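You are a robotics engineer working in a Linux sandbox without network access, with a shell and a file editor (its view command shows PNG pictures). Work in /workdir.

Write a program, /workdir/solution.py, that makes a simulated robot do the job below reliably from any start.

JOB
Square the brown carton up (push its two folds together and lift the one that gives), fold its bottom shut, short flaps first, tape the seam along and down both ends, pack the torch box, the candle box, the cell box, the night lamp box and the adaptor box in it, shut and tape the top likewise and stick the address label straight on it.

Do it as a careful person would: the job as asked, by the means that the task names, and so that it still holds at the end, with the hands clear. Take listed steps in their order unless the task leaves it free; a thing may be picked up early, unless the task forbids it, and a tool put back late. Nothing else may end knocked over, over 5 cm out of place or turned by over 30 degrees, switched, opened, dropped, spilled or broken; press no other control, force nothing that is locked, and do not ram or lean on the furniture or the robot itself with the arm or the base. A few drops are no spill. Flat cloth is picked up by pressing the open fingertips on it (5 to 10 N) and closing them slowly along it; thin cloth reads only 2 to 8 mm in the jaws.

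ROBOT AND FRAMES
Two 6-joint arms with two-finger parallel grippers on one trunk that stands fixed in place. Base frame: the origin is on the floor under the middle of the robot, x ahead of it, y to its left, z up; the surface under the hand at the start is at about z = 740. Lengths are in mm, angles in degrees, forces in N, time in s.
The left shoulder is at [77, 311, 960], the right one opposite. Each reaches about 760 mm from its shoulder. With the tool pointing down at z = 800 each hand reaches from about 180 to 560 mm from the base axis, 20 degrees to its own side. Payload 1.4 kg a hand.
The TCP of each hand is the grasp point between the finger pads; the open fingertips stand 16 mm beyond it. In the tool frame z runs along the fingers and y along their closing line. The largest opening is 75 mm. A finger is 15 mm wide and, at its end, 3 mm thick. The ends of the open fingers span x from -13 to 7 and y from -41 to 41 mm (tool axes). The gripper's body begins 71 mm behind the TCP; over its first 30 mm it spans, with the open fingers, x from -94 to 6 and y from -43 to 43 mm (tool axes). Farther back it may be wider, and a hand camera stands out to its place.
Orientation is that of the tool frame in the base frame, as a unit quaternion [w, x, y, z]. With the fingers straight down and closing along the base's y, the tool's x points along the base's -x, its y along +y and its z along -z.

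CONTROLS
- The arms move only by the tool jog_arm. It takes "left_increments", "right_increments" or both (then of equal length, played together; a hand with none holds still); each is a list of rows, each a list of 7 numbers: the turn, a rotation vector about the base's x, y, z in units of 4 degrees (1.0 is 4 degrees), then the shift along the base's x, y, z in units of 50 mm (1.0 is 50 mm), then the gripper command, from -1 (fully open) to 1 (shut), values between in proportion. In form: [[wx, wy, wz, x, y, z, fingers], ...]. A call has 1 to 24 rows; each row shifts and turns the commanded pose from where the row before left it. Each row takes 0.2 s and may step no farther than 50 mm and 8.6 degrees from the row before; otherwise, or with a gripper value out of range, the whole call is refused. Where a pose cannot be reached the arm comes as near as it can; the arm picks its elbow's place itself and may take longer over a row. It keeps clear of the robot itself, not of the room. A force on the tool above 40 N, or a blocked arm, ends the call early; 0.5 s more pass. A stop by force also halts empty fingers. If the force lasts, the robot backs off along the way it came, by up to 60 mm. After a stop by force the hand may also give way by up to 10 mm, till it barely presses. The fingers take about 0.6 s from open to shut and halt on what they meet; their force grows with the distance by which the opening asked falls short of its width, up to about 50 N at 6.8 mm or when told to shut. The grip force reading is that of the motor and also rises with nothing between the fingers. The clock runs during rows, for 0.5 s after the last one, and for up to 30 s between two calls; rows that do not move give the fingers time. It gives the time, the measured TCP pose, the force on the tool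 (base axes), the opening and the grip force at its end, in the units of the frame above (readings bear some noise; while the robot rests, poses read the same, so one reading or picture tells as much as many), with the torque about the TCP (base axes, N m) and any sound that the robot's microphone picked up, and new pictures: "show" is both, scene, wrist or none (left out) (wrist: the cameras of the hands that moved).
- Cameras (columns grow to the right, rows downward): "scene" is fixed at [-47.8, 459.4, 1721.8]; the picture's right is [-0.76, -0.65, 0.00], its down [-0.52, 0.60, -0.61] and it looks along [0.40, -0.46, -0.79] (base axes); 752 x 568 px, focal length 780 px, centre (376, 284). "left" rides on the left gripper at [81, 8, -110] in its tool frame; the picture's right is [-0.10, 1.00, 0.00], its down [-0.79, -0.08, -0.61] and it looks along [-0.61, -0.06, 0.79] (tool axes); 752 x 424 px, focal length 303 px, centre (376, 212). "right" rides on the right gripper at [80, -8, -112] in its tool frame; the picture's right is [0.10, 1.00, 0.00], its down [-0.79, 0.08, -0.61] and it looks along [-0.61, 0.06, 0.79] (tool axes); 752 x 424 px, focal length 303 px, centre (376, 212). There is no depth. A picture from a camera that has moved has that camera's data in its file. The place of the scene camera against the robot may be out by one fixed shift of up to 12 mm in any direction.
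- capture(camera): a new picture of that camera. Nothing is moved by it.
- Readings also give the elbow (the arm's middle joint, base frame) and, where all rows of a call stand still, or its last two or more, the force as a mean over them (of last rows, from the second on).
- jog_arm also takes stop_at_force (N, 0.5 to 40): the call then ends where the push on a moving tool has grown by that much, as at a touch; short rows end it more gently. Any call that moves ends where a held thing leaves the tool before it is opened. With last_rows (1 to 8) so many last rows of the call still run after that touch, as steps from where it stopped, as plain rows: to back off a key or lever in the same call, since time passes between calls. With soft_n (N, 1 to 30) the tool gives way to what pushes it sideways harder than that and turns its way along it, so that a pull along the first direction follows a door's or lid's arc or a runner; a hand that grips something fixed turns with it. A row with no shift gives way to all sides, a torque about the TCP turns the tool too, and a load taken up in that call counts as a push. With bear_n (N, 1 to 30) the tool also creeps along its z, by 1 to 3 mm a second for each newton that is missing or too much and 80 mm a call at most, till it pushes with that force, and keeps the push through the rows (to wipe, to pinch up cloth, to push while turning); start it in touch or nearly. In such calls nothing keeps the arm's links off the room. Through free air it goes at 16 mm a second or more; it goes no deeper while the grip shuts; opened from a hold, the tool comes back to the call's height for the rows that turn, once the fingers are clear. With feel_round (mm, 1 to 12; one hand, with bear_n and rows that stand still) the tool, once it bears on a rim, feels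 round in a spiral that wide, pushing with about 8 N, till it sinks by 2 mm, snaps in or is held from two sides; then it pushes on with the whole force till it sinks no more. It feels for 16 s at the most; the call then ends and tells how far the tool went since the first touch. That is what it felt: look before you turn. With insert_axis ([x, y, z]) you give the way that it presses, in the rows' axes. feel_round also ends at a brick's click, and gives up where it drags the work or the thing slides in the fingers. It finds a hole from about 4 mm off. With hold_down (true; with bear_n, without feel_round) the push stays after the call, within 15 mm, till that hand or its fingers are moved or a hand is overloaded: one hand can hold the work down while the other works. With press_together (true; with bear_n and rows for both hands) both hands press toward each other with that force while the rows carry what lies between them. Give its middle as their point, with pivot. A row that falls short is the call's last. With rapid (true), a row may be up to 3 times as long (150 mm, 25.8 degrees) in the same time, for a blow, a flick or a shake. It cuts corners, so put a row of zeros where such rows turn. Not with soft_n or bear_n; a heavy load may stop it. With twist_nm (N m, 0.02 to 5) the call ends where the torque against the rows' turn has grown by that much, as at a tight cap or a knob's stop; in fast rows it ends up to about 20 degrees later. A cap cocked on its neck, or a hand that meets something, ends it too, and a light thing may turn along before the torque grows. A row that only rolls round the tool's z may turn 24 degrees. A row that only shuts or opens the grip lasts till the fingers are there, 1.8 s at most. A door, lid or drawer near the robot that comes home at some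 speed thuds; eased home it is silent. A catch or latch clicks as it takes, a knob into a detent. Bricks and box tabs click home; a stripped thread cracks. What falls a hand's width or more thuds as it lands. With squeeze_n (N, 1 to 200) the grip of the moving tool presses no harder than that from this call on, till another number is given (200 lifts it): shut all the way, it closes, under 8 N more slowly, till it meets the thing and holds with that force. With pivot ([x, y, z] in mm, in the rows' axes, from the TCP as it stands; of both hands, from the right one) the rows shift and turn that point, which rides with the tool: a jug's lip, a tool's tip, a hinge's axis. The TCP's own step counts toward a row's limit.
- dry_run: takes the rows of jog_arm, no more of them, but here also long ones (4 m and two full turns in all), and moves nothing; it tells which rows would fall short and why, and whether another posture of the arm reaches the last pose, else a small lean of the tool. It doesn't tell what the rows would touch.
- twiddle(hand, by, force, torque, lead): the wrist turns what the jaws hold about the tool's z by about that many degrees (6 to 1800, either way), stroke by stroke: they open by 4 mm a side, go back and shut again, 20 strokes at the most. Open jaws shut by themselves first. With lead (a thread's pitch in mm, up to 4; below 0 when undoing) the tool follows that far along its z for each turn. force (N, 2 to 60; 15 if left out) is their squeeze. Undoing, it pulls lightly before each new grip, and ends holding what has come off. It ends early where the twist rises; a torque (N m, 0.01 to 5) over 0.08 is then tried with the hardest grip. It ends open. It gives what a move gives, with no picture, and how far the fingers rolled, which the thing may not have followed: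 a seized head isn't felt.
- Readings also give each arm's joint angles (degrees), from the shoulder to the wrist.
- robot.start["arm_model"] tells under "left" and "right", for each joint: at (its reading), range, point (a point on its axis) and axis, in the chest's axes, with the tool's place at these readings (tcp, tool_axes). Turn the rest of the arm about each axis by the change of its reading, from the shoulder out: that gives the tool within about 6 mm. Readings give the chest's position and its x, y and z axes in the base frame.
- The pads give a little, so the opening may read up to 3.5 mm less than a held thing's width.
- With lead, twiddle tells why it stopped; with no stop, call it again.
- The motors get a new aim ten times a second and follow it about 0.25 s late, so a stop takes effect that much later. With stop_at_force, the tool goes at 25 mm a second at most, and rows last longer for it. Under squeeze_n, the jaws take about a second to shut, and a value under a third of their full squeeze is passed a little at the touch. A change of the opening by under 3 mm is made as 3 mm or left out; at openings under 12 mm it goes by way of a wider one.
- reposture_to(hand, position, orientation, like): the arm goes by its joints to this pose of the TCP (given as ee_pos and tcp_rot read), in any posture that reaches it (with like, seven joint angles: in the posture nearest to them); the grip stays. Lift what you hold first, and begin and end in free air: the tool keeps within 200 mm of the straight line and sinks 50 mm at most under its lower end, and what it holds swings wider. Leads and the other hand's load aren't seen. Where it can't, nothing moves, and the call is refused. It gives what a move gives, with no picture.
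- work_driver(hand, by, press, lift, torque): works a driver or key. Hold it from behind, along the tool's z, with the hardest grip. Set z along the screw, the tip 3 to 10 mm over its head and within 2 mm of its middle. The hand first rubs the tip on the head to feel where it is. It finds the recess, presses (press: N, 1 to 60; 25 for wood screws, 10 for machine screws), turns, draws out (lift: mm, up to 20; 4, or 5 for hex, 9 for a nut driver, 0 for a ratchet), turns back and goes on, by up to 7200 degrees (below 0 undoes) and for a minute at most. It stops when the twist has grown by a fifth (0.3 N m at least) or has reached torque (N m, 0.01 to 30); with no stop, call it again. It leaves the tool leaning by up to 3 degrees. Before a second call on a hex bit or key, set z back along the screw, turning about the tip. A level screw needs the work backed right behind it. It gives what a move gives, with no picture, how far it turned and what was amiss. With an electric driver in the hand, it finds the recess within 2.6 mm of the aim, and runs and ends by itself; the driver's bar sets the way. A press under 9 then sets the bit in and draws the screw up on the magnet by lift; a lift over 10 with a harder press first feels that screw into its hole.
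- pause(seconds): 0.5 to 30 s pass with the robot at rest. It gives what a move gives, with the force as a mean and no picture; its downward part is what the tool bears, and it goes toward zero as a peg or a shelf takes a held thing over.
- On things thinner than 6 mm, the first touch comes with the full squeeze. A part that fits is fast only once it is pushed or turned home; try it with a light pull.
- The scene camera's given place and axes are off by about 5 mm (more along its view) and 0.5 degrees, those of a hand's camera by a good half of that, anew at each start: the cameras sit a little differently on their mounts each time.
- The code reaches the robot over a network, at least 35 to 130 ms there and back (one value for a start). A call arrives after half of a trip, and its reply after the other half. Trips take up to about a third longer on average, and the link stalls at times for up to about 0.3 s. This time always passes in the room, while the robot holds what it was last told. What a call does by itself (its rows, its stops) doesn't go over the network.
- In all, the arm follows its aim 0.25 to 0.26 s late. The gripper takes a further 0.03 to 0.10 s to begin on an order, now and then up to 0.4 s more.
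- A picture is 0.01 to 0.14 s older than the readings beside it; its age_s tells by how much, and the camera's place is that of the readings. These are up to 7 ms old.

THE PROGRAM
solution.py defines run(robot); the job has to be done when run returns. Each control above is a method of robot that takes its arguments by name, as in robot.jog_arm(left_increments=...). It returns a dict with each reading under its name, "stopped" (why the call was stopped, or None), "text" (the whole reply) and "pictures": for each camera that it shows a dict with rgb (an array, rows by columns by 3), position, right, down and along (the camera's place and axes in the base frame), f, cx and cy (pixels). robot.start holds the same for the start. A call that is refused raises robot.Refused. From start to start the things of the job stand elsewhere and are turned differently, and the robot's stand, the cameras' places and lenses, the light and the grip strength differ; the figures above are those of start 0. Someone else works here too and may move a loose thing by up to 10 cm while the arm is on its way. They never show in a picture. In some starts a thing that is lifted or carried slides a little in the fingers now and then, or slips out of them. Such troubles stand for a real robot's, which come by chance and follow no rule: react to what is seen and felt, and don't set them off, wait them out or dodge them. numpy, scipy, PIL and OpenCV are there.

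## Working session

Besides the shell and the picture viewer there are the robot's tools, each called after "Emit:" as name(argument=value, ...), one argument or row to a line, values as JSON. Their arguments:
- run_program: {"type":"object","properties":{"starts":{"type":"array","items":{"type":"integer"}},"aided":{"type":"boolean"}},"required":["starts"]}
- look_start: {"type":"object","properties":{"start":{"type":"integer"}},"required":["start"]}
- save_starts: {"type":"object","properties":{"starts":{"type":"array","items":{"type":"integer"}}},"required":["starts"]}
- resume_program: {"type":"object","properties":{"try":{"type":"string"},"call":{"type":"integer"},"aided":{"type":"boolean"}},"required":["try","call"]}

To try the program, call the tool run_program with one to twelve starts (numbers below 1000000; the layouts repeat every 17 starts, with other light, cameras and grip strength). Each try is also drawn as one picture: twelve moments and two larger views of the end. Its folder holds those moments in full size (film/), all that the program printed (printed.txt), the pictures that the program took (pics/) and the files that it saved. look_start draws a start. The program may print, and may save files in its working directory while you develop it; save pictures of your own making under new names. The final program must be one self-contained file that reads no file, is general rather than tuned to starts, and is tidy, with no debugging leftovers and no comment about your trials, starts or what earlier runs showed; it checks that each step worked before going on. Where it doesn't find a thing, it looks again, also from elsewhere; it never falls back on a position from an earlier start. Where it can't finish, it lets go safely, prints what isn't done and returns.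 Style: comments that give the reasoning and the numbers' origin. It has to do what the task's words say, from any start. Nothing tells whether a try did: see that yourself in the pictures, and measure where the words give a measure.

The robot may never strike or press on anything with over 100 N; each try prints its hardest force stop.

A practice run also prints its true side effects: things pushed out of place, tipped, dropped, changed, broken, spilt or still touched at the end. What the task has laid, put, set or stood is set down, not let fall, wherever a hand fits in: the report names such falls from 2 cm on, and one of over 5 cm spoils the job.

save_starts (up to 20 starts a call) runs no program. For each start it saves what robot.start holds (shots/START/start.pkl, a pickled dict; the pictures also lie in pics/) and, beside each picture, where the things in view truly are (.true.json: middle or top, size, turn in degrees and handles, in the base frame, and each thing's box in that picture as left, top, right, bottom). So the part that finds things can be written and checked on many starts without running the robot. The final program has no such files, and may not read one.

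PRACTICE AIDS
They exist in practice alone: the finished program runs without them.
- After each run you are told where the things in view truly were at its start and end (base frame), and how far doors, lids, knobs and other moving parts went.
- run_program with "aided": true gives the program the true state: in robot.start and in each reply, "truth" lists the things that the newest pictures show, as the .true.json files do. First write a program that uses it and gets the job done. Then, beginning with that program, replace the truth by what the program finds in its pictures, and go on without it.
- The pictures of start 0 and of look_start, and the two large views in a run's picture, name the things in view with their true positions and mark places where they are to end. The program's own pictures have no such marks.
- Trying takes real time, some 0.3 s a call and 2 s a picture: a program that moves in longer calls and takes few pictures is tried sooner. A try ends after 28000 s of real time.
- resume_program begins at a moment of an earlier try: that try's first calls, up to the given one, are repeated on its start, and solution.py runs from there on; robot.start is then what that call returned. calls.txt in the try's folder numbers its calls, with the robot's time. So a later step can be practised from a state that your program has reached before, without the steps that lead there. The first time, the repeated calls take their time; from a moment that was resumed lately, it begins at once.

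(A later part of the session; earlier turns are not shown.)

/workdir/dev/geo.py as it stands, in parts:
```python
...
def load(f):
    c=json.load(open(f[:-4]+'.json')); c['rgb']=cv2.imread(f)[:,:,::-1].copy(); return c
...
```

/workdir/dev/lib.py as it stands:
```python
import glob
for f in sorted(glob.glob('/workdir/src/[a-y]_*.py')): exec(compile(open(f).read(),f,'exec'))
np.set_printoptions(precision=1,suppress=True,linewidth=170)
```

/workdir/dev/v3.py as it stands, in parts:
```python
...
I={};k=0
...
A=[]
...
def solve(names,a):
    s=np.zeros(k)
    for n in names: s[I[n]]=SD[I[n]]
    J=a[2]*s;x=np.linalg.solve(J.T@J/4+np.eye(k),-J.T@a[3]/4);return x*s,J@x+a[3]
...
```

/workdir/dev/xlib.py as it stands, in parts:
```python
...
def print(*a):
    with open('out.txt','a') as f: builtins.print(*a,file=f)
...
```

```bash
cd /workdir; cat src/f_vision.py; cat dev/v1.py dev/v2.py dev/v3.py dev/data.py
```

```text
# ---------------------------------------------------------------------------------------------
# Seeing. A thing is first found roughly by its colour; then its outline is laid on the edges in
# the pictures. The same fit measures the errors of the joints' readings and the cameras' mounts.
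# ---------------------------------------------------------------------------------------------


def above(value, level, width):
    return 0.5 + 0.5 * np.tanh((value - level) / width)


# How likely a pixel has a colour, from log(red / green), log(green / blue) and log(brightness),
# each less that of the grey table, which takes out the light's and the camera's cast.
COLOURS = {
    "brown": lambda u, v, w: above(u, 0.17, 0.06) * above(v, 0.25, 0.1) * above(-u, -0.6, 0.1),
    "orange": lambda u, v, w: above(u, 0.5, 0.15) * above(v, 0.3, 0.2),
    "red": lambda u, v, w: above(u - v, 0.45, 0.2),
    "green": lambda u, v, w: above(-u, 0.12, 0.1) * above(v, 0.15, 0.1),
    "blue": lambda u, v, w: above(-u - v, 0.35, 0.2) * above(-v, 0.05, 0.08),
    "white": lambda u, v, w: above(w, 0.35, 0.25) * above(-u - v, -0.45, 0.12),
    "black": lambda u, v, w: above(-w, 0.6, 0.35),
}
# What the robot's description gives as the errors of six joints, and of a camera's place and axes.
HAND_ERRORS = np.repeat([2.0, 2.0, 2.0, 0.3], 3)
CAMERA_ERRORS = {"left": HAND_ERRORS, "right": HAND_ERRORS, "scene": np.repeat([0, 0, 10, 0.5], 3)}
JITTER = np.repeat([0.8, 0.2], 3)       # what the play in the joints adds from picture to picture


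def sample(image, pixels):
    flat = pixels.reshape(-1, pixels.shape[-2], 2).astype(np.float32)
    return cv2.remap(image, flat, None, cv2.INTER_LINEAR).reshape(pixels.shape[:-1] + image.shape[2:])


def depth_along(eye, rays, blocks):
    """How far each ray (of length 1) runs before it meets one of the blocks."""
    depth = np.full(len(rays), np.inf)
    for pose, half in blocks:
        start, way = place(inverse(pose), eye), rays @ pose[:3, :3] + 1e-12
        a, b = (-half - start) / way, (half - start) / way
        enter, leave = np.minimum(a, b).max(-1), np.maximum(a, b).min(-1)
        depth = np.where((enter < leave) & (enter > 0), np.minimum(depth, enter), depth)
    return depth


class Camera:
    def __init__(self, name):
        self.name = name
        self.errors = np.zeros(12)      # as in CAMERA_ERRORS
        self.grey = None                # the table's colour to this camera


class View:
    """A picture, and how the arms stood when it was taken."""

    def __init__(self, camera, picture, arms):
        self.camera, self.focal, self.centre = camera, picture["f"], vec(picture["cx"], picture["cy"]) - 0.5
        self.mount = shift(picture["position"])
        self.mount[:3, :3] = np.transpose([picture[axis] for axis in ("right", "down", "along")])
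        if camera.name in arms:
            self.mount = inverse(arms[camera.name].reading) @ self.mount
        self.arms = {hand: (arm.q - arm.offset, arm.width) for hand, arm in arms.items()}
        # The 10 grey levels keep the grain in dark places from counting as colour.
        red, green, blue = cv2.split(np.log(cv2.GaussianBlur(np.float32(picture["rgb"]), (0, 0), 0.8) + 10))
        self.shades = cv2.merge([red - green, green - blue, (red + green + blue) / 3])
        self.maps = {}
        self.aim()

    def pose_with(self, errors):
        name = self.camera.name
        carrier = tool_pose(name, self.arms[name][0] + errors[:6]) if name in HANDS else np.eye(4)
        return carrier @ self.mount @ twist(errors[6:])

    def aim(self):
        """Work out where the camera was, and which pixels the arms leave free."""
        self.pose = self.pose_with(self.camera.errors)
        self.free = np.ones(self.shades.shape[:2], np.float32)
        for hand, (q, width) in self.arms.items():
            own = hand == self.camera.name
            balls = (move_balls(inverse(self.mount), hand_balls(width)[:-7]) if own
                     else move_balls(inverse(self.pose), arm_balls(hand, q, width)))
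            for x, y, z, radius in balls + (0, 0, 0, 3 if own else 18):
                if z > radius:
                    middle = np.int32(self.centre + vec(x, y) * self.focal / z)
                    cv2.circle(self.free, middle.tolist(), int(self.focal * radius / z), 0, -1)

    def project(self, points, pose=None):
        local = place_all(inverse(self.pose if pose is None else pose), points)
        return self.centre + self.focal * local[..., :2] / np.maximum(local[..., 2:], 1)

    def table_shades(self):
        """The shades of the pixels that are neither coloured nor the robot's, on the table."""
        pixels = self.project(vec(*np.meshgrid(np.arange(330, 620, 8), np.arange(-480, 300, 8)), TABLE))
        shades = sample(self.shades, pixels)[sample(self.free, pixels) > 0.99]
        return shades[np.abs(shades[:, 0] + shades[:, 1]) < 0.35]

    def colour(self, name):
        if name not in self.maps:
            self.maps[name] = COLOURS[name](*cv2.split(self.shades - np.float32(self.camera.grey)))
        return self.maps[name]


def find(thing, views, reach, turn, allowed=lambda poses: 1):
    """The thing, moved over the table to where its colours show on it but not round it."""
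    marks, middle = [], origin(thing.pose)
    for colour in dict(thing.looks()):
        blocks = [b for c, b in thing.looks() if c == colour]
        inside = fill(blocks, max(b[1].max() for b in blocks) / 3)[:, :3] - middle
        centre, size, angle = cv2.minAreaRect(np.float32(corners(blocks) - middle)[:, :2].copy())
        frame = cv2.boxPoints((centre, np.add(size, 24), angle))
        ring = np.linspace(frame, np.roll(frame, 1, 0), 8, endpoint=False).reshape(-1, 2)
        ring = vec(*ring.T, inside[:, 2].max())
        inside = np.random.default_rng(0).permutation(inside)[:120]
        weights = np.r_[np.ones(len(inside)) / len(inside), -0.8 * np.ones(len(ring)) / len(ring)]
        maps = [cv2.blur(view.colour(colour) * view.free, (5, 5)) for view in views]
        marks.append((np.vstack([inside, ring]), weights, maps))

    def moves(rows):
        return shift(middle) @ shift(rows[..., 0], rows[..., 1], 0) @ rz(rows[..., 2])

    def merit(rows):
        total = 0
        for points, weights, maps in marks:
            points = place_all(moves(rows), points)
            total = total + sum(sample(m, v.project(points)) @ weights for m, v in zip(maps, views))
        return total * allowed(moves(rows) @ shift(-middle) @ thing.pose)

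    most = np.r_[np.broadcast_to(reach, 2), turn]
    row, _ = search(merit, -most, most, int(200 + most[0] * most[1] / 50), 4)
    row, score = search(merit, row - np.minimum(most, (25, 25, 90)), row + np.minimum(most, (25, 25, 90)), 200)
    return thing.but(pose=moves(row) @ shift(-middle) @ thing.pose)


class Outline:
    """Points on the outline of a thing in one view, and the edges that cross near each."""

    def __init__(self, thing, view, others, reach):
        self.view, eye, looks = view, origin(view.pose), thing.looks()
        rows = []       # (frame's number, point, tangent, outward) in that frame
        for number, (_, (pose, half)) in enumerate(looks[:1] if thing.rims else looks):
            seen_from = place(inverse(pose), eye)
            for along, a, b, i, j in [(k, (k + 1) % 3, (k + 2) % 3, i, j)
                                      for k in range(3) for i in (-1, 1) for j in (-1, 1)]:
                # An edge is on the outline where just one of its two faces is turned to the camera.
                if half[along] > 5 and (i * seen_from[a] > half[a]) != (j * seen_from[b] > half[b]):
                    tangent, outward = np.eye(3)[along], i * np.eye(3)[a] + j * np.eye(3)[b]
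                    for t in np.linspace(3 - half[along], half[along] - 3, int(2 + half[along] ** 0.6)):
                        rows.append(np.r_[number, outward * half + t * tangent, tangent, outward])
        for middle, radius in thing.rims:
            if (place(inverse(thing.pose), eye)[2] - middle[2]) * np.sign(middle[2]) > 20:
                for turned in rz(np.linspace(0, 360, int(6 + radius / 2), endpoint=False)):
                    rows.append(np.r_[-1, middle + radius * turned[:3, 0], turned[:3, 1], turned[:3, 0]])
        rows = np.reshape(rows, (-1, 10))
        self.numbers, self.local = rows[:, 0].astype(int), rows[:, 1:4]
        frames, points = self.frames(thing)[self.numbers], self.points(self.frames(thing))
        across = unit(np.cross(points - eye, rotate(frames, rows[:, 4:7])))
        across *= np.sign((across * rotate(frames, rows[:, 7:])).sum(-1))[:, None]

        def behind(step, blocks):
            return depth_along(eye, unit(points + step * across - eye), blocks) - norm(points - eye)

        # An edge in front of the thing itself counts if it stands well off it, and off the outline.
        close, wide = (behind(step, [b for _, b in looks]) for step in (0.7, 7))
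        outer = np.isinf(close) & (self.numbers >= 0)
        inner = (close > 12) & (wide > 12) & np.isfinite(wide) | (self.numbers < 0)
        pixels = view.project(points)
        tangents = unit(view.project(points + rotate(frames, rows[:, 4:7])) - pixels)
        normals = tangents[:, ::-1] * (1, -1)
        normals *= np.sign(((view.project(points + across) - pixels) * normals).sum(-1))[:, None]
        keep = (outer & np.isinf(wide) | inner & ~outer) & (behind(1, others) > -3)
        keep &= sample(view.free, pixels[:, None] + normals[:, None] * [[-4], [4]]).min(-1) > 0.99
        self.numbers, self.local, self.pixels, self.normals = (
            a[keep] for a in (self.numbers, self.local, pixels, normals))
        if keep.any():
            self.scan(tangents[keep], outer[keep], np.array([c for c, _ in looks])[self.numbers],
                      int(3 + reach * view.focal / norm(points - eye).mean()))

    def scan(self, tangents, outer, colours, reach):
        """Across each point: where the picture changes most (`at`, in pixels) and how clearly."""
        steps = np.arange(-reach - 3, reach + 4)
        line = self.pixels[:, None] + self.normals[:, None] * steps[:, None]
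        shades = sum(sample(self.view.shades, line + t * tangents[:, None]) for t in (-2, 0, 2)) / 3
        # Brightness counts for less than colour, since shadows change it too.
        change = norm((shades[:, 2:] - shades[:, :-2]) * (1, 1, 0.4))
        before, here, after = change[:, 1:-3], change[:, 2:-2], change[:, 3:-1]
        self.at = steps[3:-3] + 0.5 * (after - before) / np.maximum(2 * here - before - after, 1e-6)
        free = sample(self.view.free, line) > 0.99
        self.clear = (here >= before) * (here > after) * free[:, :-6] * free[:, 6:] * here**2 / (here**2 + 0.1**2)
        for colour in set(colours[outer]):
            has = sample(self.view.colour(colour), line)
            right = outer & (colours == colour)
            self.clear[right] *= (0.4 + 1.2 * has[:, :-6] * (1 - has[:, 6:]))[right]

    @staticmethod
    def frames(thing):
        return np.array([pose for _, (pose, _) in thing.looks()] + [thing.pose])

    def points(self, frames):
        return place(frames[self.numbers], self.local)

    def offsets(self, frames, pose):
        """By how many pixels the points move outward, with the thing and the camera placed so."""
        return ((self.view.project(self.points(frames), pose) - self.pixels) * self.normals).sum(-1)

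    def match(self, offsets, blur):
        """The edge that each point is drawn to, and how surely (0 to 1) there is one."""
        pull = self.clear * np.exp(-0.5 * np.minimum(((self.at - offsets[:, None]) / blur) ** 2, 50))
        total = pull.sum(-1) + 1e-9
        return (pull * self.at).sum(-1) / total, total / (total + 0.15)


def fit_once(things, freedoms, views, others, reach, calibrate):
    """Move the things' outlines onto the edges within `reach` mm of them.

    The unknowns, each in units of how far it may be out, are the things' freedoms, a jitter for
    each view and, to calibrate, the cameras' errors. The outlines are linear in them."""
    cameras = list(dict.fromkeys(v.camera for v in views)) if calibrate else []
    ends = np.cumsum([0] + [len(f) for f in freedoms] + [6] * len(views) + [12] * len(cameras))
    columns = {id(key): slice(a, b) for key, a, b in zip(things + views + cameras, ends, ends[1:])}
    tiny, outlines, expected = 0.01, [], np.zeros(ends[-1])
    for camera in cameras:
        expected[columns[id(camera)]] = -camera.errors / np.maximum(CAMERA_ERRORS[camera.name], 1e-9)
    for thing, freedom in zip(things, freedoms):
        frames = Outline.frames(thing)
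        nudged = [Outline.frames(thing.varied(by)) if by.any() else frames for by in tiny * np.diag(freedom)]
        hiding = list(others) + [b for t in things if t is not thing for b in t.blocks()]
        for view in views:
            line = Outline(thing, view, hiding, reach)
            if len(line.pixels) < 5:
                continue
            line.thing, line.slopes = thing, np.zeros((ends[-1], len(line.pixels)))
            line.slopes[columns[id(thing)]] = [line.offsets(f, view.pose) / tiny for f in nudged]
            line.slopes[columns[id(view)]] = [line.offsets(frames, view.pose @ twist(by)) / tiny
                                              for by in tiny * np.diag(JITTER)]
            if calibrate:
                line.slopes[columns[id(view.camera)]] = [
                    line.offsets(frames, view.pose_with(view.camera.errors + by)) / tiny
                    for by in tiny * np.diag(CAMERA_ERRORS[view.camera.name])]
            outlines.append(line)
    unknowns = np.zeros(ends[-1])
    for share in np.linspace(1, 0, 14):
        normal, right = np.eye(ends[-1]), expected.copy()
        for line in outlines:
            widest = line.at.shape[1] / 4
            blur = max(1.0, widest / 5) ** (1 - share) * widest ** share
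            edge, sure = line.match(unknowns @ line.slopes, blur)
            normal += (line.slopes * sure) @ line.slopes.T / (1 + blur) ** 2
            right += (line.slopes * sure) @ edge / (1 + blur) ** 2
        unknowns = np.linalg.solve(normal, right)
    for camera in cameras:
        camera.errors = camera.errors + unknowns[columns[id(camera)]] * CAMERA_ERRORS[camera.name]
    for view in views if calibrate else ():
        view.aim()
    for view in views: view.jitter = unknowns[columns[id(view)]] * JITTER  # DEBUG
    fit_once.lines = [(l, unknowns @ l.slopes) for l in outlines]  # DEBUG
    doubts, fitted = np.sqrt(np.diag(inverse(normal))), []
    for thing, freedom in zip(things, freedoms):
        hits = [line.match(unknowns @ line.slopes, 1.2)[1] > 0.4 for line in outlines if line.thing is thing]
        fitted.append(thing.varied(unknowns[columns[id(thing)]] * freedom))
        fitted[-1].proof = np.concatenate(hits + [[False]]).mean()      # the share of it that showed
        fitted[-1].doubt = doubts[columns[id(thing)]] * freedom
    return fitted


def fit(things, freedoms, views, others=(), reaches=(14, 4), calibrate=False):
    for reach in reaches:
        things = fit_once(things, freedoms, views, others, reach, calibrate)
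    return things


exec(open('/workdir/dev/lib.py').read());exec(open('/workdir/dev/data.py').read())
E={}
for r in R40:
    t0=time.time();S,T,cams,V=survey_views(r);t1=time.time()
    c=find(flat_at(400,-50,0),V,(200,250),50);t2=time.time();w=origin(c.wall(RIGHT))
    c,=fit([c],[ONC],V,(),(60,25,8,4),True);t=T['brown carton']
    print(r[9:],(w-t['centre'])[:2],(origin(c.wall(RIGHT))-t['centre'])[:2],'yaw %.1f'%(heading(c.pose)-t['yaw']),'%.2f'%c.proof,cams['left'].errors[:6],cams['right'].errors[:6],'jit',np.std([v.jitter for v in V],0)*10,'%.1f %.1f %.1f'%(t1-t0,t2-t1,time.time()-t2))
    E[r]={n:k.errors for n,k in cams.items()}
pickle.dump(E,open('/tmp/cal.pkl','wb'))
exec(open('/workdir/dev/lib.py').read());exec(open('/workdir/dev/data.py').read())
# per-view correspondences with loose jitter, for studying the error model
D={}
for r in R40:
    S,T,cams,V=survey_views(r);t=T['brown carton'];c=flat_at(*t['centre'][:2],t['yaw']+90)
    JITTER[:]=np.repeat([.8,.2],3);c,=fit([c],[ONC*.001],V,(),(60,25,8),True)
    B=[box_at(n,shift(T[n]['centre'])@rz(T[n]['yaw'])) for n in BOXES];TH=[c]+B
    TH=fit(TH,[ONC*.001]+[ON*.01]*5,V,(),(8,4),True);JITTER[:]*=6
    for rr,n in ((30,1),(8,6),(4,6),(3,6)):
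        K=fit(TH[:n],([ONC*0]+[ON*0]*5)[:n],V,(),(rr,))
        for v in V: v.pose=v.pose@twist(v.jitter)
    o=[]
    for v,s in zip(V,S):
        L=[]
        for l,off in fit_once.lines:
            if l.view is v:
                e,su=l.match(off,1.);k=su>.6;L.append(np.c_[l.points(l.frames(l.thing)),l.pixels+l.normals*e[:,None],l.normals,np.full(len(e),TH.index(l.thing))][k])
        if v.camera.name!='scene' and L: o.append(dict(h=v.camera.name,q=v.arms[v.camera.name][0],mount=v.mount,L=np.vstack(L)))
    D[r]=o,{n:k.errors for n,k in cams.items()},[origin(t.pose) for t in TH]
    if r=='040_start4': draw(V[1:13:3],S[1:13:3],'/tmp/m.png')
pickle.dump(D,open('/tmp/corr.pkl','wb'))
exec(open('/workdir/dev/lib.py').read());exec(open('/workdir/dev/data.py').read())
D=pickle.load(open('/tmp/corr.pkl','rb'))
def grav(h,q):
    F=links(h,q);s=MIRROR[h];ms=[(1,1.4,(0,0,132)),(2,1.,(120,0,50)),(3,.45,(45,0,25)),(4,.4,(20,0,0)),(5,.7,(70,0,0)),(5,.08,(50,0,-120))]
    ax=((2,s),(1,1),(1,1),(1,1),(2,-s),(0,s))
    return np.array([sum(sg*np.cross(place(F[k],p)-origin(F[j]),(0,0,-9.81e-3*m))@F[j][:3,a] for k,m,p in ms if k>=j) for j,(a,sg) in enumerate(ax)])
SUR=np.array([[-25,-10,95,70,90,0],[-10,0,75,75,100,-65],[10,15,60,70,85,-95],[60,-15,120,65,130,-90],[65,15,85,70,120,-100],[65,0,100,70,145,0],[30,0,110,55,100,0],[15,0,75,65,100,0],[45,10,70,75,80,75],[65,20,75,55,105,105],[0,20,95,45,30,100],[-20,-5,105,55,25,90]])
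G=dict(off=[2]*6,cam=[2]*3+[.3]*3,base=[5]*3+[1.5]*3,sag=[0,.3,.3,1,1,3],lash=[.7]*6,play=[0]+[.7]*5,gain=[2]*6,lens=[2,2,5,5],flange=[3]*3+[2]*3,ecc=[1.5]*12)
I={};k=0
for n,v in G.items(): I[n]=slice(k,k+len(v));k+=len(v)
SD=np.concatenate(list(G.values()))
def res(o,x):
    h=o['h'];e=x[I['ecc']];q=o['q']+x[I['off']]+x[I['sag']]*o['t']+x[I['lash']]*o['d']+x[I['play']]*np.tanh(o['t']/.05)+x[I['gain']]*(o['q']-SUR.mean(0))/100+e[:6]*sin(o['q'])+e[6:]*cos(o['q'])
    C=shift(ARM_BASE[h])@twist(x[I['base']])@shift(-ARM_BASE[h])@tool_pose(h,q)@twist(x[I['flange']])@o['mount']@twist(x[I['cam']]);L=o['L'];p=place_all(inverse(C),L[:,:3]);u=p[:,:2]/p[:,2:];l=x[I['lens']]
    return ((u*(1+l[0]/100+l[1]/100*(u**2).sum(1,keepdims=True))*303.3+(375.5,211.5)+l[2:]-L[:,3:5])*L[:,5:7]).sum(1)
A=[]
for r,(O,E,_) in D.items():
  for h in HANDS:
    x0=np.zeros(k);x0[:12]=E[h];V=[o for o in O if o['h']==h]
    for o in V: o['t']=grav(h,o['q']);i=norm(SUR-o['q']).argmin();o['i']=i;o['d']=np.sign(SUR[i]-SUR[i-1])
    f=lambda x:np.concatenate([res(o,x) for o in V]);r0=f(x0);J=np.array([(f(x0+e*.01)-r0)*100 for e in np.eye(k)]).T
    A.append((r,h,J,r0-J@x0,np.concatenate([[o['i']]*len(o['L']) for o in V])))
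def solve(names,a):
    s=np.zeros(k)
    for n in names: s[I[n]]=SD[I[n]]
    J=a[2]*s;x=np.linalg.solve(J.T@J/4+np.eye(k),-J.T@a[3]/4);return x*s,J@x+a[3]
np.set_printoptions(precision=2)
import sys
for ex in [[]]+[[n] for n in list(G)[2:]]+[s.split(',') for s in sys.argv[1:]]:
    R=[solve(['off','cam']+ex,a) for a in A];e=np.array([np.sqrt((r**2).mean()) for _,r in R]);X=np.array([x for x,_ in R])
    print(ex,'rms med %.2f max %.2f'%(np.median(e),e.max()))
    for n in ex or ['off','cam']: print('      ',n,X[:,I[n]].mean(0),X[:,I[n]].std(0))
    if not ex: print(np.array([[np.sqrt((r[a[4]==i]**2).mean()) for i in np.unique(A[0][4])] for (_,r),a in zip(R,A)])[:10].round(1))
import pickle,glob,os
def shots(run):
    d=f'/workdir/runs/{run}';o=[];f=open(d+'/shots.pkl','rb')
    try:
        while 1: o.append(pickle.load(f))
    except EOFError: pass
    P=sorted(glob.glob(d+'/pics/*.png'),key=lambda p:int(os.path.basename(p).split('_')[0]))[-len(o):]
    for s,p in zip(o,P):
        assert s['camera'] in os.path.basename(p),(s['n'],p);s['file']=p
    return o
def rgb(s): return cv2.imread(s['file'])[...,::-1]
def truths(S):
    T={}
    for s in S: T.update(s['truth'])
    return T
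R40=[f'040_start{i}' for i in (0,1,2,3,4,6,7,8,9,10,11,13)]
import time
log=lambda *a:None
explain=lambda *a:None
class FR:
    def __init__(s,last): s.start=last
def mkview(s,cams):
    return View(cams[s['camera']],dict(s['pic'],rgb=rgb(s)),Motion(FR(s['last'])).arm)
def flat_at(x,y,yaw):
    c=Carton(np.eye(4),2.);P=shift(x,y,TABLE+CARD)@rz(yaw)@np.array([[0,0,-1,0],[-1,0,0,0],[0,1,0,0],[0,0,0,1.]])
    c.pose=P@shift(-origin(c.wall(RIGHT)));return c
def draw(V,S,out,cols=2,scale=1,crop=None):
    ims=[]
    for v,s in zip(V,S):
        im=cv2.resize(cv2.imread(s['file']),None,fx=scale,fy=scale,interpolation=cv2.INTER_CUBIC);pts=[]
        for l,o in fit_once.lines:
            if l.view is v:
                for p,ok in zip(l.pixels+l.normals*o[:,None],l.match(o,1.2)[1]>.4): cv2.circle(im,np.int32(np.round((p+.5)*scale-.5)).tolist(),1,(0,255,0) if ok else (255,0,255),-1);pts.append(p*scale)
        if crop:
            if not pts: continue
            im=cv2.getRectSubPix(im,crop,tuple(np.mean(pts,0).round()))
        else: im=im[:int(424*scale)] if im.shape[0]<=424*scale+1 else im[int(72*scale):int(72*scale)+int(424*scale)]
        ims.append(im)
    while len(ims)%cols: ims.append(ims[0]*0)
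    cv2.imwrite(out,np.vstack([np.hstack(ims[i:i+cols]) for i in range(0,len(ims),cols)]))
ON=vec(50,50,0,0,0,20);ONC=np.r_[ON,[0]*9]
def survey_views(r):
    S=shots(r);T=truths(S);S=[S[0]]+[S[1+12*k+i] for k in (0,1) for i in (0,1,2,3,4,7,8,9,10)]
    cams={n:Camera(n) for n in CAMERA_ERRORS};V=[mkview(s,cams) for s in S]
    for c in cams.values(): c.grey=np.median(np.vstack([v.table_shades() for v in V if v.camera is c]),0)
    return S,T,cams,V
```

```bash
cd /workdir; cat dev/t0.py dev/t1.py dev/dbg.py dev/mk2.sh dev/fake.py dev/lib.py
```

```text
class X(Planner):
    def __init__(s,robot):
        super().__init__(Spy(robot))
        for h in HANDS:
            s.arm[h].offset=OFF5[h];s.anchor(h)
            if robot.start[h+'_finger_force']>3 and s.arm[h].width<70: s.arm[h].opening=0
        for n,p in zip(BOXES,((402,399,-8),(284,288,93),(648,256,-21),(490,240,-4),(606,55,-100))):
            s.things[n]=Thing(shift(p[0],p[1],TABLE+BOXES[n][2]/2)@rz(p[2]),[block((0,0,0),BOXES[n])])
        s.things['feeder']=Thing(shift(630,-210,815),[block((35,0,-38),(120,96,74)),block((0,0,0),(114,76,1))])
        s.things['gun']=gun_at(shift(346,-372,769)@rz(2))
    def move(s,poses,*a,**k):
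        for h,p in poses.items():
            q,m=joints(h,np.reshape(p,(-1,4,4)))
            if m.min()<1: log('!! IK',s.robot.n,h,q[m.argmin()],m.min())
        return super().move(poses,*a,**k)
    def go(s,speed=200,**p): s.move(p,speed=speed)
    def shot(s,*cams,pat='carton'):
        for c in cams: r=s.robot.capture(camera=c)
        return brief(r,pat)
    def see(s):
        T=s.shot('scene');c=s.things['carton']
        if 'brown carton' in T:
            t=T['brown carton'];c.pose=shift(t['centre'])@rz(t['yaw']+180)@shift(0,-76.75,0)
    def fold(s,sides,angles,radii,hold,v=True):
        c=s.things['carton'];others=s.blocks('carton')
        def tool(side,row,t,r,out=0):
            f=c.flap(side,angle=t);R=c.wall(side)@ry(row[...,0])@rx(row[...,1])@rz(row[...,2])@DOWN
            return touching(R,place(f,(CARD+out,0,r)),-f[:3,0])
        def risk(rows):
            tot=0
            for t,r,out in [(angles[0],radii[0],20)]+[(t,r,0) for t,r in zip(angles,radii)][:1:-3]:
                k=c.folded(sides.values(),t);T=[(sd,UPPER) for sd in sides.values()]
                tot=tot+s.risk({h:tool(sd,rows[:,3*i:3*i+3],t,r,out)[0] for i,(h,sd) in enumerate(sides.items())},0,others+k.blocks(T),[k.panel(*p) for p in T])
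            return tot
        row=s.choose(risk,[15,-40,-180]*2,[50,40,180]*2,'fold',1200,12);rows={h:row[3*i:3*i+3] for i,h in enumerate(sides)}
        at=lambda t,r,out=0:{h:tool(sd,rows[h],t,r,out)[0] for h,sd in sides.items()}
        for h,p in at(angles[0],radii[0],25).items(): s.travel(h,p,opening=0)
        s.settle(at(angles[0],radii[0],3),2.5)
        F={h:4. for h in sides}
        for t,r in zip(angles,radii):
            P={}
            for h,sd in sides.items():
                f=c.flap(sd,angle=t);P[h]=(rotate(f,(-F[h],0,-np.interp(t,(20,50),(2,0)))),tool(sd,rows[h],t,r)[1])
            s.move(at(t,r),P,speed=60);o=[]
            for h,sd in sides.items():
                e=place(inverse(c.flap(sd,angle=t))@s.arm[h].pose,P[h][1])-(CARD,0,r);F[h]=np.clip(F[h]+.3*e[0],2,10);o+=[h[0],e,F[h]]
            if v: log(t,*o)
        s.move(at(t,r),{h:(rotate(c.flap(sd,angle=t),(-F[h],0,0)),P[h][1]) for h,sd in sides.items()});s.shot('scene');s.wait(hold)
        s.move({h:[at(a,r)[h] for a in (t-20,t*.6)]+[shift(0,0,50)@at(t*.5,r)[h]] for h in sides},speed=100)
        c.flaps[UPPER,list(sides.values())]=.6*t
def touching(R,point,way,opening=0):
    R=R.copy();R[...,:3,3]=0
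    b=hand_balls(opening)[[0,2,5,32,34,37]];n=rotate(inverse(R),way)
    reach=n@b[:,:3].T+b[:,3];w=np.exp(reach-reach.max(-1,keepdims=True));w/=w.sum(-1,keepdims=True)
    at=w@b[:,:3]+(w@b[:,3])[...,None]*n
    return shift(point)@R@shift(-at),at
def tip(P,at=(0,0,16)): return P@shift(-vec(*at))
up=lambda z:shift(0,0,z)
GRASP=shift(45,0,-2)@DOWN@rz(180)
def gunat(C,s,z,phi,b=0): return C@shift(s,b,z)@ry(phi)@rx(90)@shift(-ROLLER)@GRASP
def gstep(x,C,s,z,phi,F=(0,0),gain=1):
    x.move({'right':gunat(C,s,z,phi)},{'right':(rotate(C,(F[0],0,F[1])),place(inverse(GRASP),ROLLER))},learn=gain,speed=60)
    a=x.arm['right'];G=inverse(C)@a.pose@inverse(GRASP)
    log(x.robot.n,(round(s),round(z),phi),'roller',place(G,ROLLER),'phi %.0f'%atan2(-G[2,0],G[0,0]),'ax',np.degrees(G[[0,2],2]),'F',rotate(inverse(C),a.force),a.width)
def holdgun(x,g):
    R=x.arm['right'];R.weight=(vec(0,0,4),place(inverse(g),GUN_BALANCE));R.load=fill(gun_at(inverse(g)).blocks(),60);x.things.pop('gun',0)
def hold_down(x,C,s0,s1,guns,heights):
    c=x.things['carton'].folded((LEFT,RIGHT),90);O=x.blocks('carton');at=vec(7,0,16)
    P=lambda r,z=0:tip(C@shift(r[...,0],0,z)@rz(r[...,1])@ry(-r[...,2])@DOWN,at)
    row=x.choose(lambda r:sum(x.risk({'left':P(r),'right':g},{'left':75,'right':22},O,c.blocks(),{'right':x.arm['right'].load}) for g in guns)+.02*(r[:,2]/40)**2,(s0,-50,10),(s1,50,50),'hold')
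    x.travel('left',P(row,heights[0][0]+15),opening=75);x.settle({'left':P(row,heights[0][0])},2.5)
    for z,F in heights[1:]:
        x.move({'left':P(row,z)},{'left':(vec(0,0,-F),at)});log('hold',z,place(inverse(C)@x.arm['left'].pose,at),x.arm['left'].force)
    return lambda z:P(row,z)
def view(h,target,dist,az,el):
    R=rz(az)@ry(el-71.7)@DOWN;d=rotate(rz(az)@ry(el),(1,0,0))
    return shift(target-d*dist)@R@shift(-81,0,110)
def peek(x,target,az0,az1,pat='carton|tape',dist=270,h='left'):
    B=x.blocks();V=lambda r:view(h,target,dist,r[...,0],r[...,1])
    x.travel(h,V(x.choose(lambda r:x.risk({h:V(r)},75,B)+.01*(r[:,1]/40)**2,(az0,20),(az1,70),'peek')),opening=75);x.shot(h,pat=pat)
def gservo(x,C,s,z,phi,n,F):
    """n: angle of the surface normal (90 = top); integrates only along the tangent"""
    if not hasattr(x,'drag'): x.drag=2.
    N=vec(cos(n),0,sin(n));T=vec(-sin(n),0,cos(n));f=-F*N+x.drag*T
    gstep(x,C,s,z,phi,f[[0,2]],0)
    e=(place(inverse(C)@x.arm['right'].pose@inverse(GRASP),ROLLER)-(s,0,z))@T;x.drag=np.clip(x.drag-.12*e,-2,6)
    return 'snap' in x.reply['text']
def press_top(x,C,guns,F=14):
    c=x.things['carton'];O=x.blocks('carton')
    P=lambda r,z=0:touching(C@rx(-r[...,1])@ry(-r[...,2])@rz(r[...,3])@DOWN,place(C,vec(r[...,0],55,z)),(0,0,-1.))
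    row=x.choose(lambda r:sum(x.risk({'left':P(r)[0],'right':g},{'left':0,'right':22},O,c.blocks(),{'right':x.arm['right'].load}) for g in guns),(-20,0,0,-90),(80,55,45,90),'press')
    x.travel('left',P(row,25)[0],opening=0);x.move({'left':P(row,-2)[0]});x.move({'left':P(row)[0]},{'left':(vec(0,0,-F),P(row)[1])})
    return lambda z:P(row,z)[0]
def press_look(x,C,guns,target,F=14):
    c=x.things['carton'];O=x.blocks('carton')
    P=lambda r,z=0:touching(C@rx(-r[...,1])@ry(-r[...,2])@rz(r[...,3])@DOWN,place(C,vec(r[...,0],62,z)),(0,0,-1.))
    def seen(r):
        T=P(r)[0];d=place(inverse(T),place(C,target))-(81,8,-110);v=(d@vec(-.79,-.08,-.61))/(d@vec(-.61,-.06,.79))
        cam=place(inverse(C)@T,(81,8,-110))
        return nearness(.5-abs(v),.1)+.1*nearness(-115-cam[...,0],10)+(cam[...,2]/200)**2
    row=x.choose(lambda r:seen(r)+sum(x.risk({'left':P(r)[0],'right':g},{'left':0,'right':22},O,c.blocks(),{'right':x.arm['right'].load}) for g in guns),(-70,0,0,-150),(40,60,45,150),'press')
    log(place(inverse(C)@P(row)[0],(81,8,-110)))
    x.travel('left',P(row,25)[0],opening=0);x.move({'left':P(row,-2)[0]});x.move({'left':P(row)[0]},{'left':(vec(0,0,-F),P(row)[1])})
    return lambda z:P(row,z)[0]
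def cway(c,C0,to,u,lift=12):
    C=shift(origin(C0)+(origin(to)-origin(C0))*u)@twist(np.r_[0,0,0,rotation_vector(to@inverse(C0))*u])@shift(-origin(C0))@C0
    low=min(place_all(p,h*vec(*np.meshgrid(*[(-1,1)]*3)).reshape(-1,3))[:,2].min() for p,h in c.but(pose=C).blocks())
    return up(TABLE-low+lift)@C
def carry(x,h,side,level,to):
    c=x.things['carton'];O=x.blocks('carton');C0=c.pose;way=lambda u,lift=12:cway(c,C0,to,u,lift)
    def tool(r,C,out=0): return c.but(pose=C).flap(side,level)@shift(CARD/2,r[...,0],FLAP-12)@rx(r[...,1])@rz(90+180*np.round(r[...,2]))@shift(0,0,out)@DOWN
    def risk(r):
        t=x.risk({h:tool(r,C0)},40,O+c.blocks([(side,level)]),[c.panel(side,level)])
        for C in (way(.5),way(1,0)):
            k=c.but(pose=C);t=t+x.risk({h:tool(r,C)},30,O+k.blocks([(side,level)]),[k.panel(side,level)])
        return t+.02*(r[:,0]/100)**2+.02*(r[:,1]/60)**2
    r=x.choose(risk,(-55,-70,0),(55,70,1),'carry')
    x.travel(h,tool(r,C0,70),opening=50);x.settle({h:tool(r,C0)},3);log(x.fingers(h,0))
    x.move({h:[tool(r,way(u)) for u in np.linspace(0,1,9)]},speed=120);x.shot('scene');x.move({h:tool(r,way(1,-1))},speed=40);x.fingers(h,40);c.pose=way(1,0)
    x.go(**{h:tool(r,c.pose,70)});x.shot('scene');log(origin(c.wall(LEFT)))
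def quarter(x,pt=(-90,15),N=4):
    c=x.things['carton'];O=x.blocks('carton');C0=c.pose;A=shift(110,0,-126)
    def way(t,lift=0): return up(lift)@C0@shift(-np.interp(t,(0,65),(0,100)),0,0)@A@ry(t)@inverse(A)
    def tool(h,r,t,lift=0,out=0):
        m=-MIRROR[h];f=np.round(r[...,3]);at=vec(0,37.5*m*(1-2*f),16)
        R=C0@ry(r[...,0]+r[...,2]*t/90)@rx(-m*r[...,1])@rz(180*f)@DOWN;R[...,:3,3]=place(way(t,lift),(pt[0],m*(78.5+out),pt[1]))
        return R@shift(-at),at
    rows={}
    for h in HANDS:
        rows[h]=x.choose(lambda r:sum(x.risk({h:tool(h,r,t,0,12)[0]},75,O+c.but(pose=way(t)).blocks(),alone=True) for t in (0,45,90))+.1*(r[:,1]/30)**2+.1*(r[:,2]/90-1)**2,(-80,10,0,0),(0,45,90,1),'squeeze '+h,800,9)
    P=lambda *a:{h:tool(h,rows[h],*a)[0] for h in HANDS}
    def go(steps,w,speed=80):
        x.move({h:[P(*a)[h] for a in steps] for h in HANDS},{h:(rotate(C0,(0,MIRROR[h]*N,w)),tool(h,rows[h],0)[1]) for h in HANDS},speed=speed)
        C=way(*steps[-1]);log(steps[-1],[place(inverse(C)@x.arm[h].pose,tool(h,rows[h],0)[1]) for h in HANDS],origin(c.but(pose=C).wall(LEFT)));x.shot('scene')
    for h in HANDS: x.travel(h,P(0,30,20)[h],opening=75)
    x.settle(P(0,0,10),2.5);go([(0,0)],0,40);go([(10,0),(20,0)],.3,40);go([(35,5),(50,10),(65,10)],.5);go([(75,0),(90,-3)],0,50)
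    x.move(P(90,0,15),speed=60);x.move(P(90,50,25),speed=150);c.pose=way(90);x.shot('scene')
SLOTS=dict(zip(BOXES,((38,-35,0),(37,32,0),(-4,31,30),(10,-31,38),(70,31,30))))
def grip(size,r): return shift(r[...,0],0,size[2]/2-min(20,size[2]-8))@ry(-r[...,1])@DOWN@shift(0,0,-16)
def facing(h,P,turn=0):
    Q=P@rz(turn);return Q@rz(180*(Q[:2,0]@(origin(P)-ARM_BASE[h])[:2]<0))
def pick(x,h,n,T,g):
    a=x.arm[h];x.travel(h,up(15)@T@shift(0,0,-40),opening=75);x.settle({h:T});log(n,'width',x.fingers(h,0,10),x.fingers(h,0,10));t=x.things.pop(n)
    a.load=fill(t.but(pose=inverse(g)).blocks(),30);x.go(80,**{h:up(15)@T@shift(0,0,-30)});log(a.force,x.reply[h+'_moment']);return t
def drop(x,h,n,t,T,g,w):
    a=x.arm[h];x.settle({h:up(8)@T});x.move({h:up(-1)@T},speed=30);x.fingers(h,w,10);a.load=None;t.pose=T@inverse(g);x.things[n]=t
def sync(x,n,*cams):
    T=x.shot(*cams,pat=n)
    if n in T: x.things[n].pose=shift(T[n]['centre'])@rz(T[n]['yaw'])
def stage(x,n,h='left',turn=0):
    t=x.things[n];sz=BOXES[n];O=x.blocks(n);Q=facing(h,t.pose,turn);bl=fill(t.but(pose=np.eye(4)).blocks(),30)
    G=lambda r:rz(turn)@grip(sz,r);D=lambda r:shift(r[...,2],r[...,3],TABLE+sz[2]/2)@rz(r[...,4])
    def risk(r):
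        z=0*r[:,0]
        return x.risk({h:Q@grip(sz,r)},75,O)+x.risk({h:D(r)@G(r)},75,O)+nearness(gaps(move_balls(D(r),bl),O).min(-1),6)+sum(x.risk({'left':D(r)@grip(sz,vec(z,l))},75,O,alone=True) for l in (0,30))+.01*(r[:,0]/10)**2
    r=x.choose(risk,(-10,0,290,100,-90),(10,55,480,340,40),'stage',600)
    pick(x,h,n,Q@grip(sz,r),G(r));T=D(r)@G(r);x.travel(h,up(45)@T);drop(x,h,n,t,T,G(r),75);x.go(**{h:up(45)@T});log(origin(t.pose),heading(t.pose));sync(x,n,h)
def pack(x,n,again=True):
    h='left';t=x.things[n];sz=BOXES[n];O=x.blocks(n);Q=facing(h,t.pose);c=x.things['carton'];s,b,z=SLOTS[n];w=sz[1]+7;bl=fill(t.but(pose=np.eye(4)).blocks(),30)
    D=lambda r,u=0:c.pose@shift(s+r[...,3]*u**2,b*(1-.5*u),-44+z+sz[2]/2+(195-z)*u)@rx(r[...,2]*np.sign(b))@ry(-r[...,4]*u**2)
    def risk(r):
        g=grip(sz,r)
        return x.risk({h:Q@g},75,O)+np.max([x.risk({h:D(r,u)@g},w,O)+nearness(gaps(move_balls(D(r,u),bl),c.blocks()).min(-1),3)*(u>0) for u in (0,.25,.5,.75,1)],0)+.05*((r[:,0]-5)/15)**2+.03*(r[:,2]/8)**2
    try:
        r=x.choose(risk,(-12,-10,0,-40,-10),(22,40,12,40,30),'pack '+n)
        if risk(r[None])[0]>.6 and again: raise Trouble()
    except Trouble:
        if not again: raise
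        stage(x,n,turn=90*(n=='adaptor box'));return pack(x,n,False)
    g=grip(sz,r);pick(x,h,n,Q@g,g);x.travel(h,D(r,1)@g,180);x.move({h:[D(r,u)@g for u in (.75,.5,.25)]},speed=100,learn=.8)
    drop(x,h,n,t,D(r)@g,g,w);x.shot(h,pat=n);log(origin(t.pose));x.move({h:[D(r,u)@g for u in (.25,.5,.75,.95)]},speed=150);x.shot(h,pat='box|carton')
class Pusher:
    def __init__(s,hand,c,side,row,last): s.hand,s.c,s.side,s.row,s.last,s.F=hand,c,side,row,last,4.
    def tool(s,t,out=0):
        r=s.row;f=s.c.flap(s.side,angle=t);u=t/s.last
        R=s.c.wall(s.side)@ry(r[...,0]+(r[...,1]-r[...,0])*u)@rx(r[...,2]+(r[...,3]-r[...,2])*u)@rz(r[...,4])@DOWN
        return touching(R,place(f,vec(CARD+out,r[...,5],np.interp(t,(0,25,70,150),(64,63,54,48)))),-f[:3,0])
def pushers(x,sides,lasts,extra=lambda P:0,ys=(0,0)):
    c=x.things['carton'];O=x.blocks('carton');mk=lambda r:[Pusher(h,c,sd,r[...,6*i:6*i+6],l) for i,(h,sd,l) in enumerate(zip(HANDS,sides,lasts))]
    def risk(r):
        P=mk(r);tot=extra(P)
        for u,out in ((0,20),(.35,0),(.65,0),(1,0)):
            k=c.but();k.flaps[UPPER,list(sides)]=np.minimum(u*max(lasts),lasts);T=[(sd,UPPER) for sd in sides];tools={p.hand:p.tool(k.flaps[UPPER,p.side],out)[0] for p in P}
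            tot=tot+x.risk(tools,0,O+k.blocks(T),[k.panel(*p) for p in T])
            for p in P: tot=tot+nearness(-(tools[p.hand][...,:3,2]@k.flap(p.side)[:3,0])-.1,.05)+nearness(gaps(move_balls(tools[p.hand],hand_balls(0)[np.r_[14:32,46:64]]),[k.panel(p.side,UPPER)]).min(-1),2)
        return tot+.01*((r[:,[2,3,8,9]]/30)**2).sum(1)
    return mk(x.choose(risk,[v for y in ys for v in (25,-25,-40,-40,-180,y-3)],[v for y in ys for v in (60,45,40,40,180,y+3)],'fold',1200,12))
def meet(x,P):
    for p in P: x.travel(p.hand,p.tool(0,25)[0],opening=0)
    x.settle({p.hand:p.tool(0,3)[0] for p in P},2.5)
def push(x,P,angles):
    c=x.things['carton']
    for t in angles:
        x.move({p.hand:p.tool(t)[0] for p in P},{p.hand:(rotate(c.flap(p.side,angle=t),(-p.F,0,-np.interp(t,(20,50),(2,0)))),p.tool(t)[1]) for p in P},speed=60);o=[]
        for p in P:
            T,at=p.tool(t);e=rotate(inverse(c.flap(p.side,angle=t)),place(x.arm[p.hand].pose,at)-place(T,at));p.F=np.clip(p.F+.3*e[0],2,10);o+=[p.hand[0],e,p.F];c.flaps[UPPER,p.side]=t
        log(t,*o)
def leave(x,P,rest):
    c=x.things['carton'];t=c.flaps[UPPER,P[0].side]
    x.move({p.hand:[p.tool(a,3)[0] for a in ((t+rest)/2,rest)]+[up(35)@p.tool(rest,15)[0]] for p in P},speed=100)
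    for p in P: c.flaps[UPPER,p.side]=rest
import pickle, builtins
np.set_printoptions(precision=1, suppress=True, linewidth=200)
def log(*a):
    with open('out.txt','a') as f: builtins.print(*[round(float(x),1) if isinstance(x,(float,np.floating)) else x for x in a],file=f)
def truth(rep): return {t['name']:t for t in rep.get('truth',[])}
def brief(rep, pat='carton'):
    T=truth(rep); o=[]
    for n,t in sorted(T.items()):
        if not any(p in n for p in pat.split('|')) or 'leaflet' in n or 'inside' in n: continue
        if 'now' in t: o.append('' if abs(t['now'])<.5 or 'back wall' in n else ''.join(w[0] for w in n.split()[2:])+f"={t['now']:.1f}")
        else: o.append(f"{n}:{[int(v) for v in t['centre']]} yaw {t.get('yaw')} tilt {t.get('tilt')}")
    log('   T',' '.join(filter(None,o))); return T
OFF5={'left':np.array([0.36,-0.79,1.17,-1.57,1.11,0.12]),'right':np.array([-0.09,1.81,-2.14,1.5,0.31,0.03])}
class Spy:
    """counts calls, logs unusual reply lines"""
    def __init__(s,r): s.r=r;s.n=0;s.start=r.start;s.Refused=r.Refused;s.last={k:v for k,v in r.start.items() if k.startswith(('left_','right_'))}
    def __getattr__(s,name):
        def f(**k):
            rep=getattr(s.r,name)(**k);s.n+=1
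            if name=='capture':
                with open('shots.pkl','ab') as f: pickle.dump(dict(n=s.n,camera=k['camera'],truth=truth(rep),last=s.last,pic={a:b for a,b in rep.get('pictures',{}).get(k['camera'],{}).items() if a!='rgb'}),f)
            else:
                s.last={k:v for k,v in rep.items() if k.startswith(('left_','right_'))}
                pickle.dump([{k:v for k,v in rep.items() if k!='pictures'}],open('log.pkl','wb')) if 'left_ee_pos' in rep else 0
                for l in rep['text'].split('\n'):
                    if l and not l.startswith(('left_','right_','chest','time','left joints allow','right joints allow','truth','stops so')): log('  >>',s.n,l[:200])
            return rep
        return f
def explain(risk,row):
    import sys
    g=risk.__globals__;old=g['nearness'];o=[]
    def spy(gap,scale):
        v=old(gap,scale)
        if np.max(v)>.1:
            n=sys._getframe(1).f_code.co_name
            o.append(f"{ {('<genexpr>',2):'finger',('<genexpr>',4):'palm',('<genexpr>',7):'arm',('<genexpr>',5):'load',('risk',3):'joint',('risk',5):'pair'}.get((n,scale),n+str(scale))}{np.min(gap):.0f}")
        if sys._getframe(1).f_code.co_name=='risk' and scale==3: o.insert(len(o)-(np.max(v)>.1),'|')
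        return v
    g['nearness']=spy;risk(row[None]);g['nearness']=old;log('     why',*o)
#!/bin/bash
cd /workdir; (cat src/[a-y]_*.py dev/dbg.py; cd dev; cat "$@") > solution.py
"""offline stub: runs solution.py with a robot that just follows; usage fake.py RUN (start state = last log entry)"""
import sys,pickle,runpy,os,numpy as np
sys.path.insert(0,'/workdir/dev');from kin import *
L=[l for l in pickle.load(open(os.path.join('/workdir/runs',sys.argv[1],'log.pkl'),'rb')) if 'text' in l]
class R:
    class Refused(Exception): pass
    def __init__(s): s.start={k:v for k,v in L[-1].items() if k not in ('tag','cmd','truth')};s.s=dict(s.start);s.s['text']='time';s.s['stopped']=None
    def jog_arm(s,**k):
        for h in SIDES:
            for r in k.get(h+'_increments',[]):
                s.s[h+'_ee_pos']=np.array(s.s[h+'_ee_pos'])+np.array(r[3:6])*50;s.s[h+'_tcp_rot']=to_quat(from_rotvec(np.array(r[:3])*4)@from_quat(s.s[h+'_tcp_rot']))
        return dict(s.s)
    def reposture_to(s,hand,position,orientation,**k): s.s[hand+'_ee_pos']=position;s.s[hand+'_tcp_rot']=orientation;return dict(s.s)
    def pause(s,**k): return dict(s.s)
    def capture(s,**k): return dict(s.s)
os.chdir('/tmp');open('out.txt','w');runpy.run_path('/workdir/solution.py')['run'](R());print(''.join(l for l in open('out.txt') if '!!' in l)[:1500] or 'IK fine')
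import glob
for f in sorted(glob.glob('/workdir/src/[a-y]_*.py')): exec(compile(open(f).read(),f,'exec'))
np.set_printoptions(precision=1,suppress=True,linewidth=170)
```

```bash
cd /workdir; cat >> dev/v3.py <<'EOF'
R=[solve(['off','cam','base'],a) for a in A]
for i in range(0,len(A),2): print(A[i][0][9:],R[i][0][I['base']],R[i+1][0][I['base']],R[i][0][0].round(2),R[i+1][0][0].round(2))
EOF
sed -i 's/^for ex in \[\[\]\]+\[\[n\] for n in list(G)\[2:\]\]+/for ex in [[]]+/' dev/v3.py; timeout 280 python dev/v3.py | tail -14; python - <<'EOF'
import pickle,numpy as np
np.set_printoptions(precision=3,suppress=True,linewidth=200)
for i in (0,1,2,3,4,6):
    s=pickle.load(open(f'/workdir/shots/{i}/start.pkl','rb'))
    print(i,s['chest position'],np.array(s['chest axes']).ravel(), s['arm_model']['left'].keys() if i==0 else '')
    am=s['arm_model']
    for h in ('left','right'):
        j=am[h]
        print('  ',[ (k,v[0] if isinstance(v,list) else v) for k,v in j.items()][:1])
EOF
```

```text
 [2.4 1.7 1.6 2.2 1.6 0.8 0.7 2.3 0.9]
 [4.1 2.  1.7 3.2 3.8 2.9 2.5 1.9 2.4]]
0 [-11.25   1.41   2.51   0.28  -0.23  -0.21] [ 9.5  -2.21 -4.7   0.36 -1.14 -0.33] 0.24 -0.58
1 [-6.38  4.23 -1.67  0.58 -1.15  0.03] [ 5.94  1.3  -7.15 -0.08 -1.53  0.01] -0.54 0.02
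2 [-1.06 -3.49  3.95  0.03 -0.6  -0.03] [ 9.44  1.07 -0.86  0.47 -0.28  0.4 ] 0.01 0.72
3 [-10.79  -1.74   1.85  -0.34   0.06  -0.26] [ 8.27 -4.13 -1.8   0.29 -0.42  0.01] 0.38 0.01
4 [-12.18   0.54   2.86  -0.29  -0.43  -0.32] [21.03  0.04 -6.82 -0.2  -0.65 -0.15] 0.49 -0.26
6 [13.1  -0.36 -0.63 -0.05 -0.7  -0.15] [-9.93 -2.26 -3.1  -0.1  -0.92 -0.31] 0.04 -0.54
7 [-6.39 -0.98  2.7   0.02 -0.14 -0.01] [ 8.95 -1.2   0.39  0.32 -0.39  0.11] -0.01 0.19
8 [ 2.47  6.51  1.16  0.22 -0.44  0.13] [13.07  2.95 -5.58  0.1  -0.79  0.04] -0.31 0.07
9 [ 2.96 -0.54  1.75  0.15 -0.12 -0.21] [11.2  -2.92 -4.61  0.26 -0.55  0.06] 0.23 0.1
10 [ 4.1   2.86 -2.89  0.07 -0.32  0.18] [-1.78 -5.67 -2.66  0.28 -0.64  0.02] -0.34 0.03
11 [-8.35 -3.27  4.49 -0.17 -0.89 -0.22] [ 4.36 -2.88 -1.76  0.3  -0.76 -0.05] 0.33 -0.1
13 [15.42  0.03  0.53  0.11 -0.58 -0.13] [11.74 -1.79 -3.18  0.4  -0.6   0.05] 0.25 0.08
0 [0.1, 0.1, 960.0] [1. 0. 0. 0. 1. 0. 0. 0. 1.] dict_keys(['at', 'range', 'point', 'axis', 'slides', 'tcp', 'tool_axes'])
   [('at', -31.92)]
   [('at', 19.4)]
1 [0.2, 0.1, 960.0] [1. 0. 0. 0. 1. 0. 0. 0. 1.] 
   [('at', 7.39)]
   [('at', 44.4)]
2 [0.1, -0.1, 959.9] [ 1.  0.  0. -0.  1.  0.  0.  0.  1.] 
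   [('at', 17.76)]
   [('at', 33.33)]
3 [-0.1, -0.2, 960.1] [ 1.  0.  0. -0.  1.  0.  0.  0.  1.] 
   [('at', -40.4)]
   [('at', 35.23)]
4 [0.1, -0.1, 959.9] [ 1.  0.  0. -0.  1.  0.  0.  0.  1.] 
   [('at', 4.83)]
   [('at', 47.09)]
6 [-0.0, 0.0, 960.0] [ 1.  0.  0. -0.  1.  0.  0.  0.  1.] 
   [('at', -32.31)]
   [('at', -33.84)]
```

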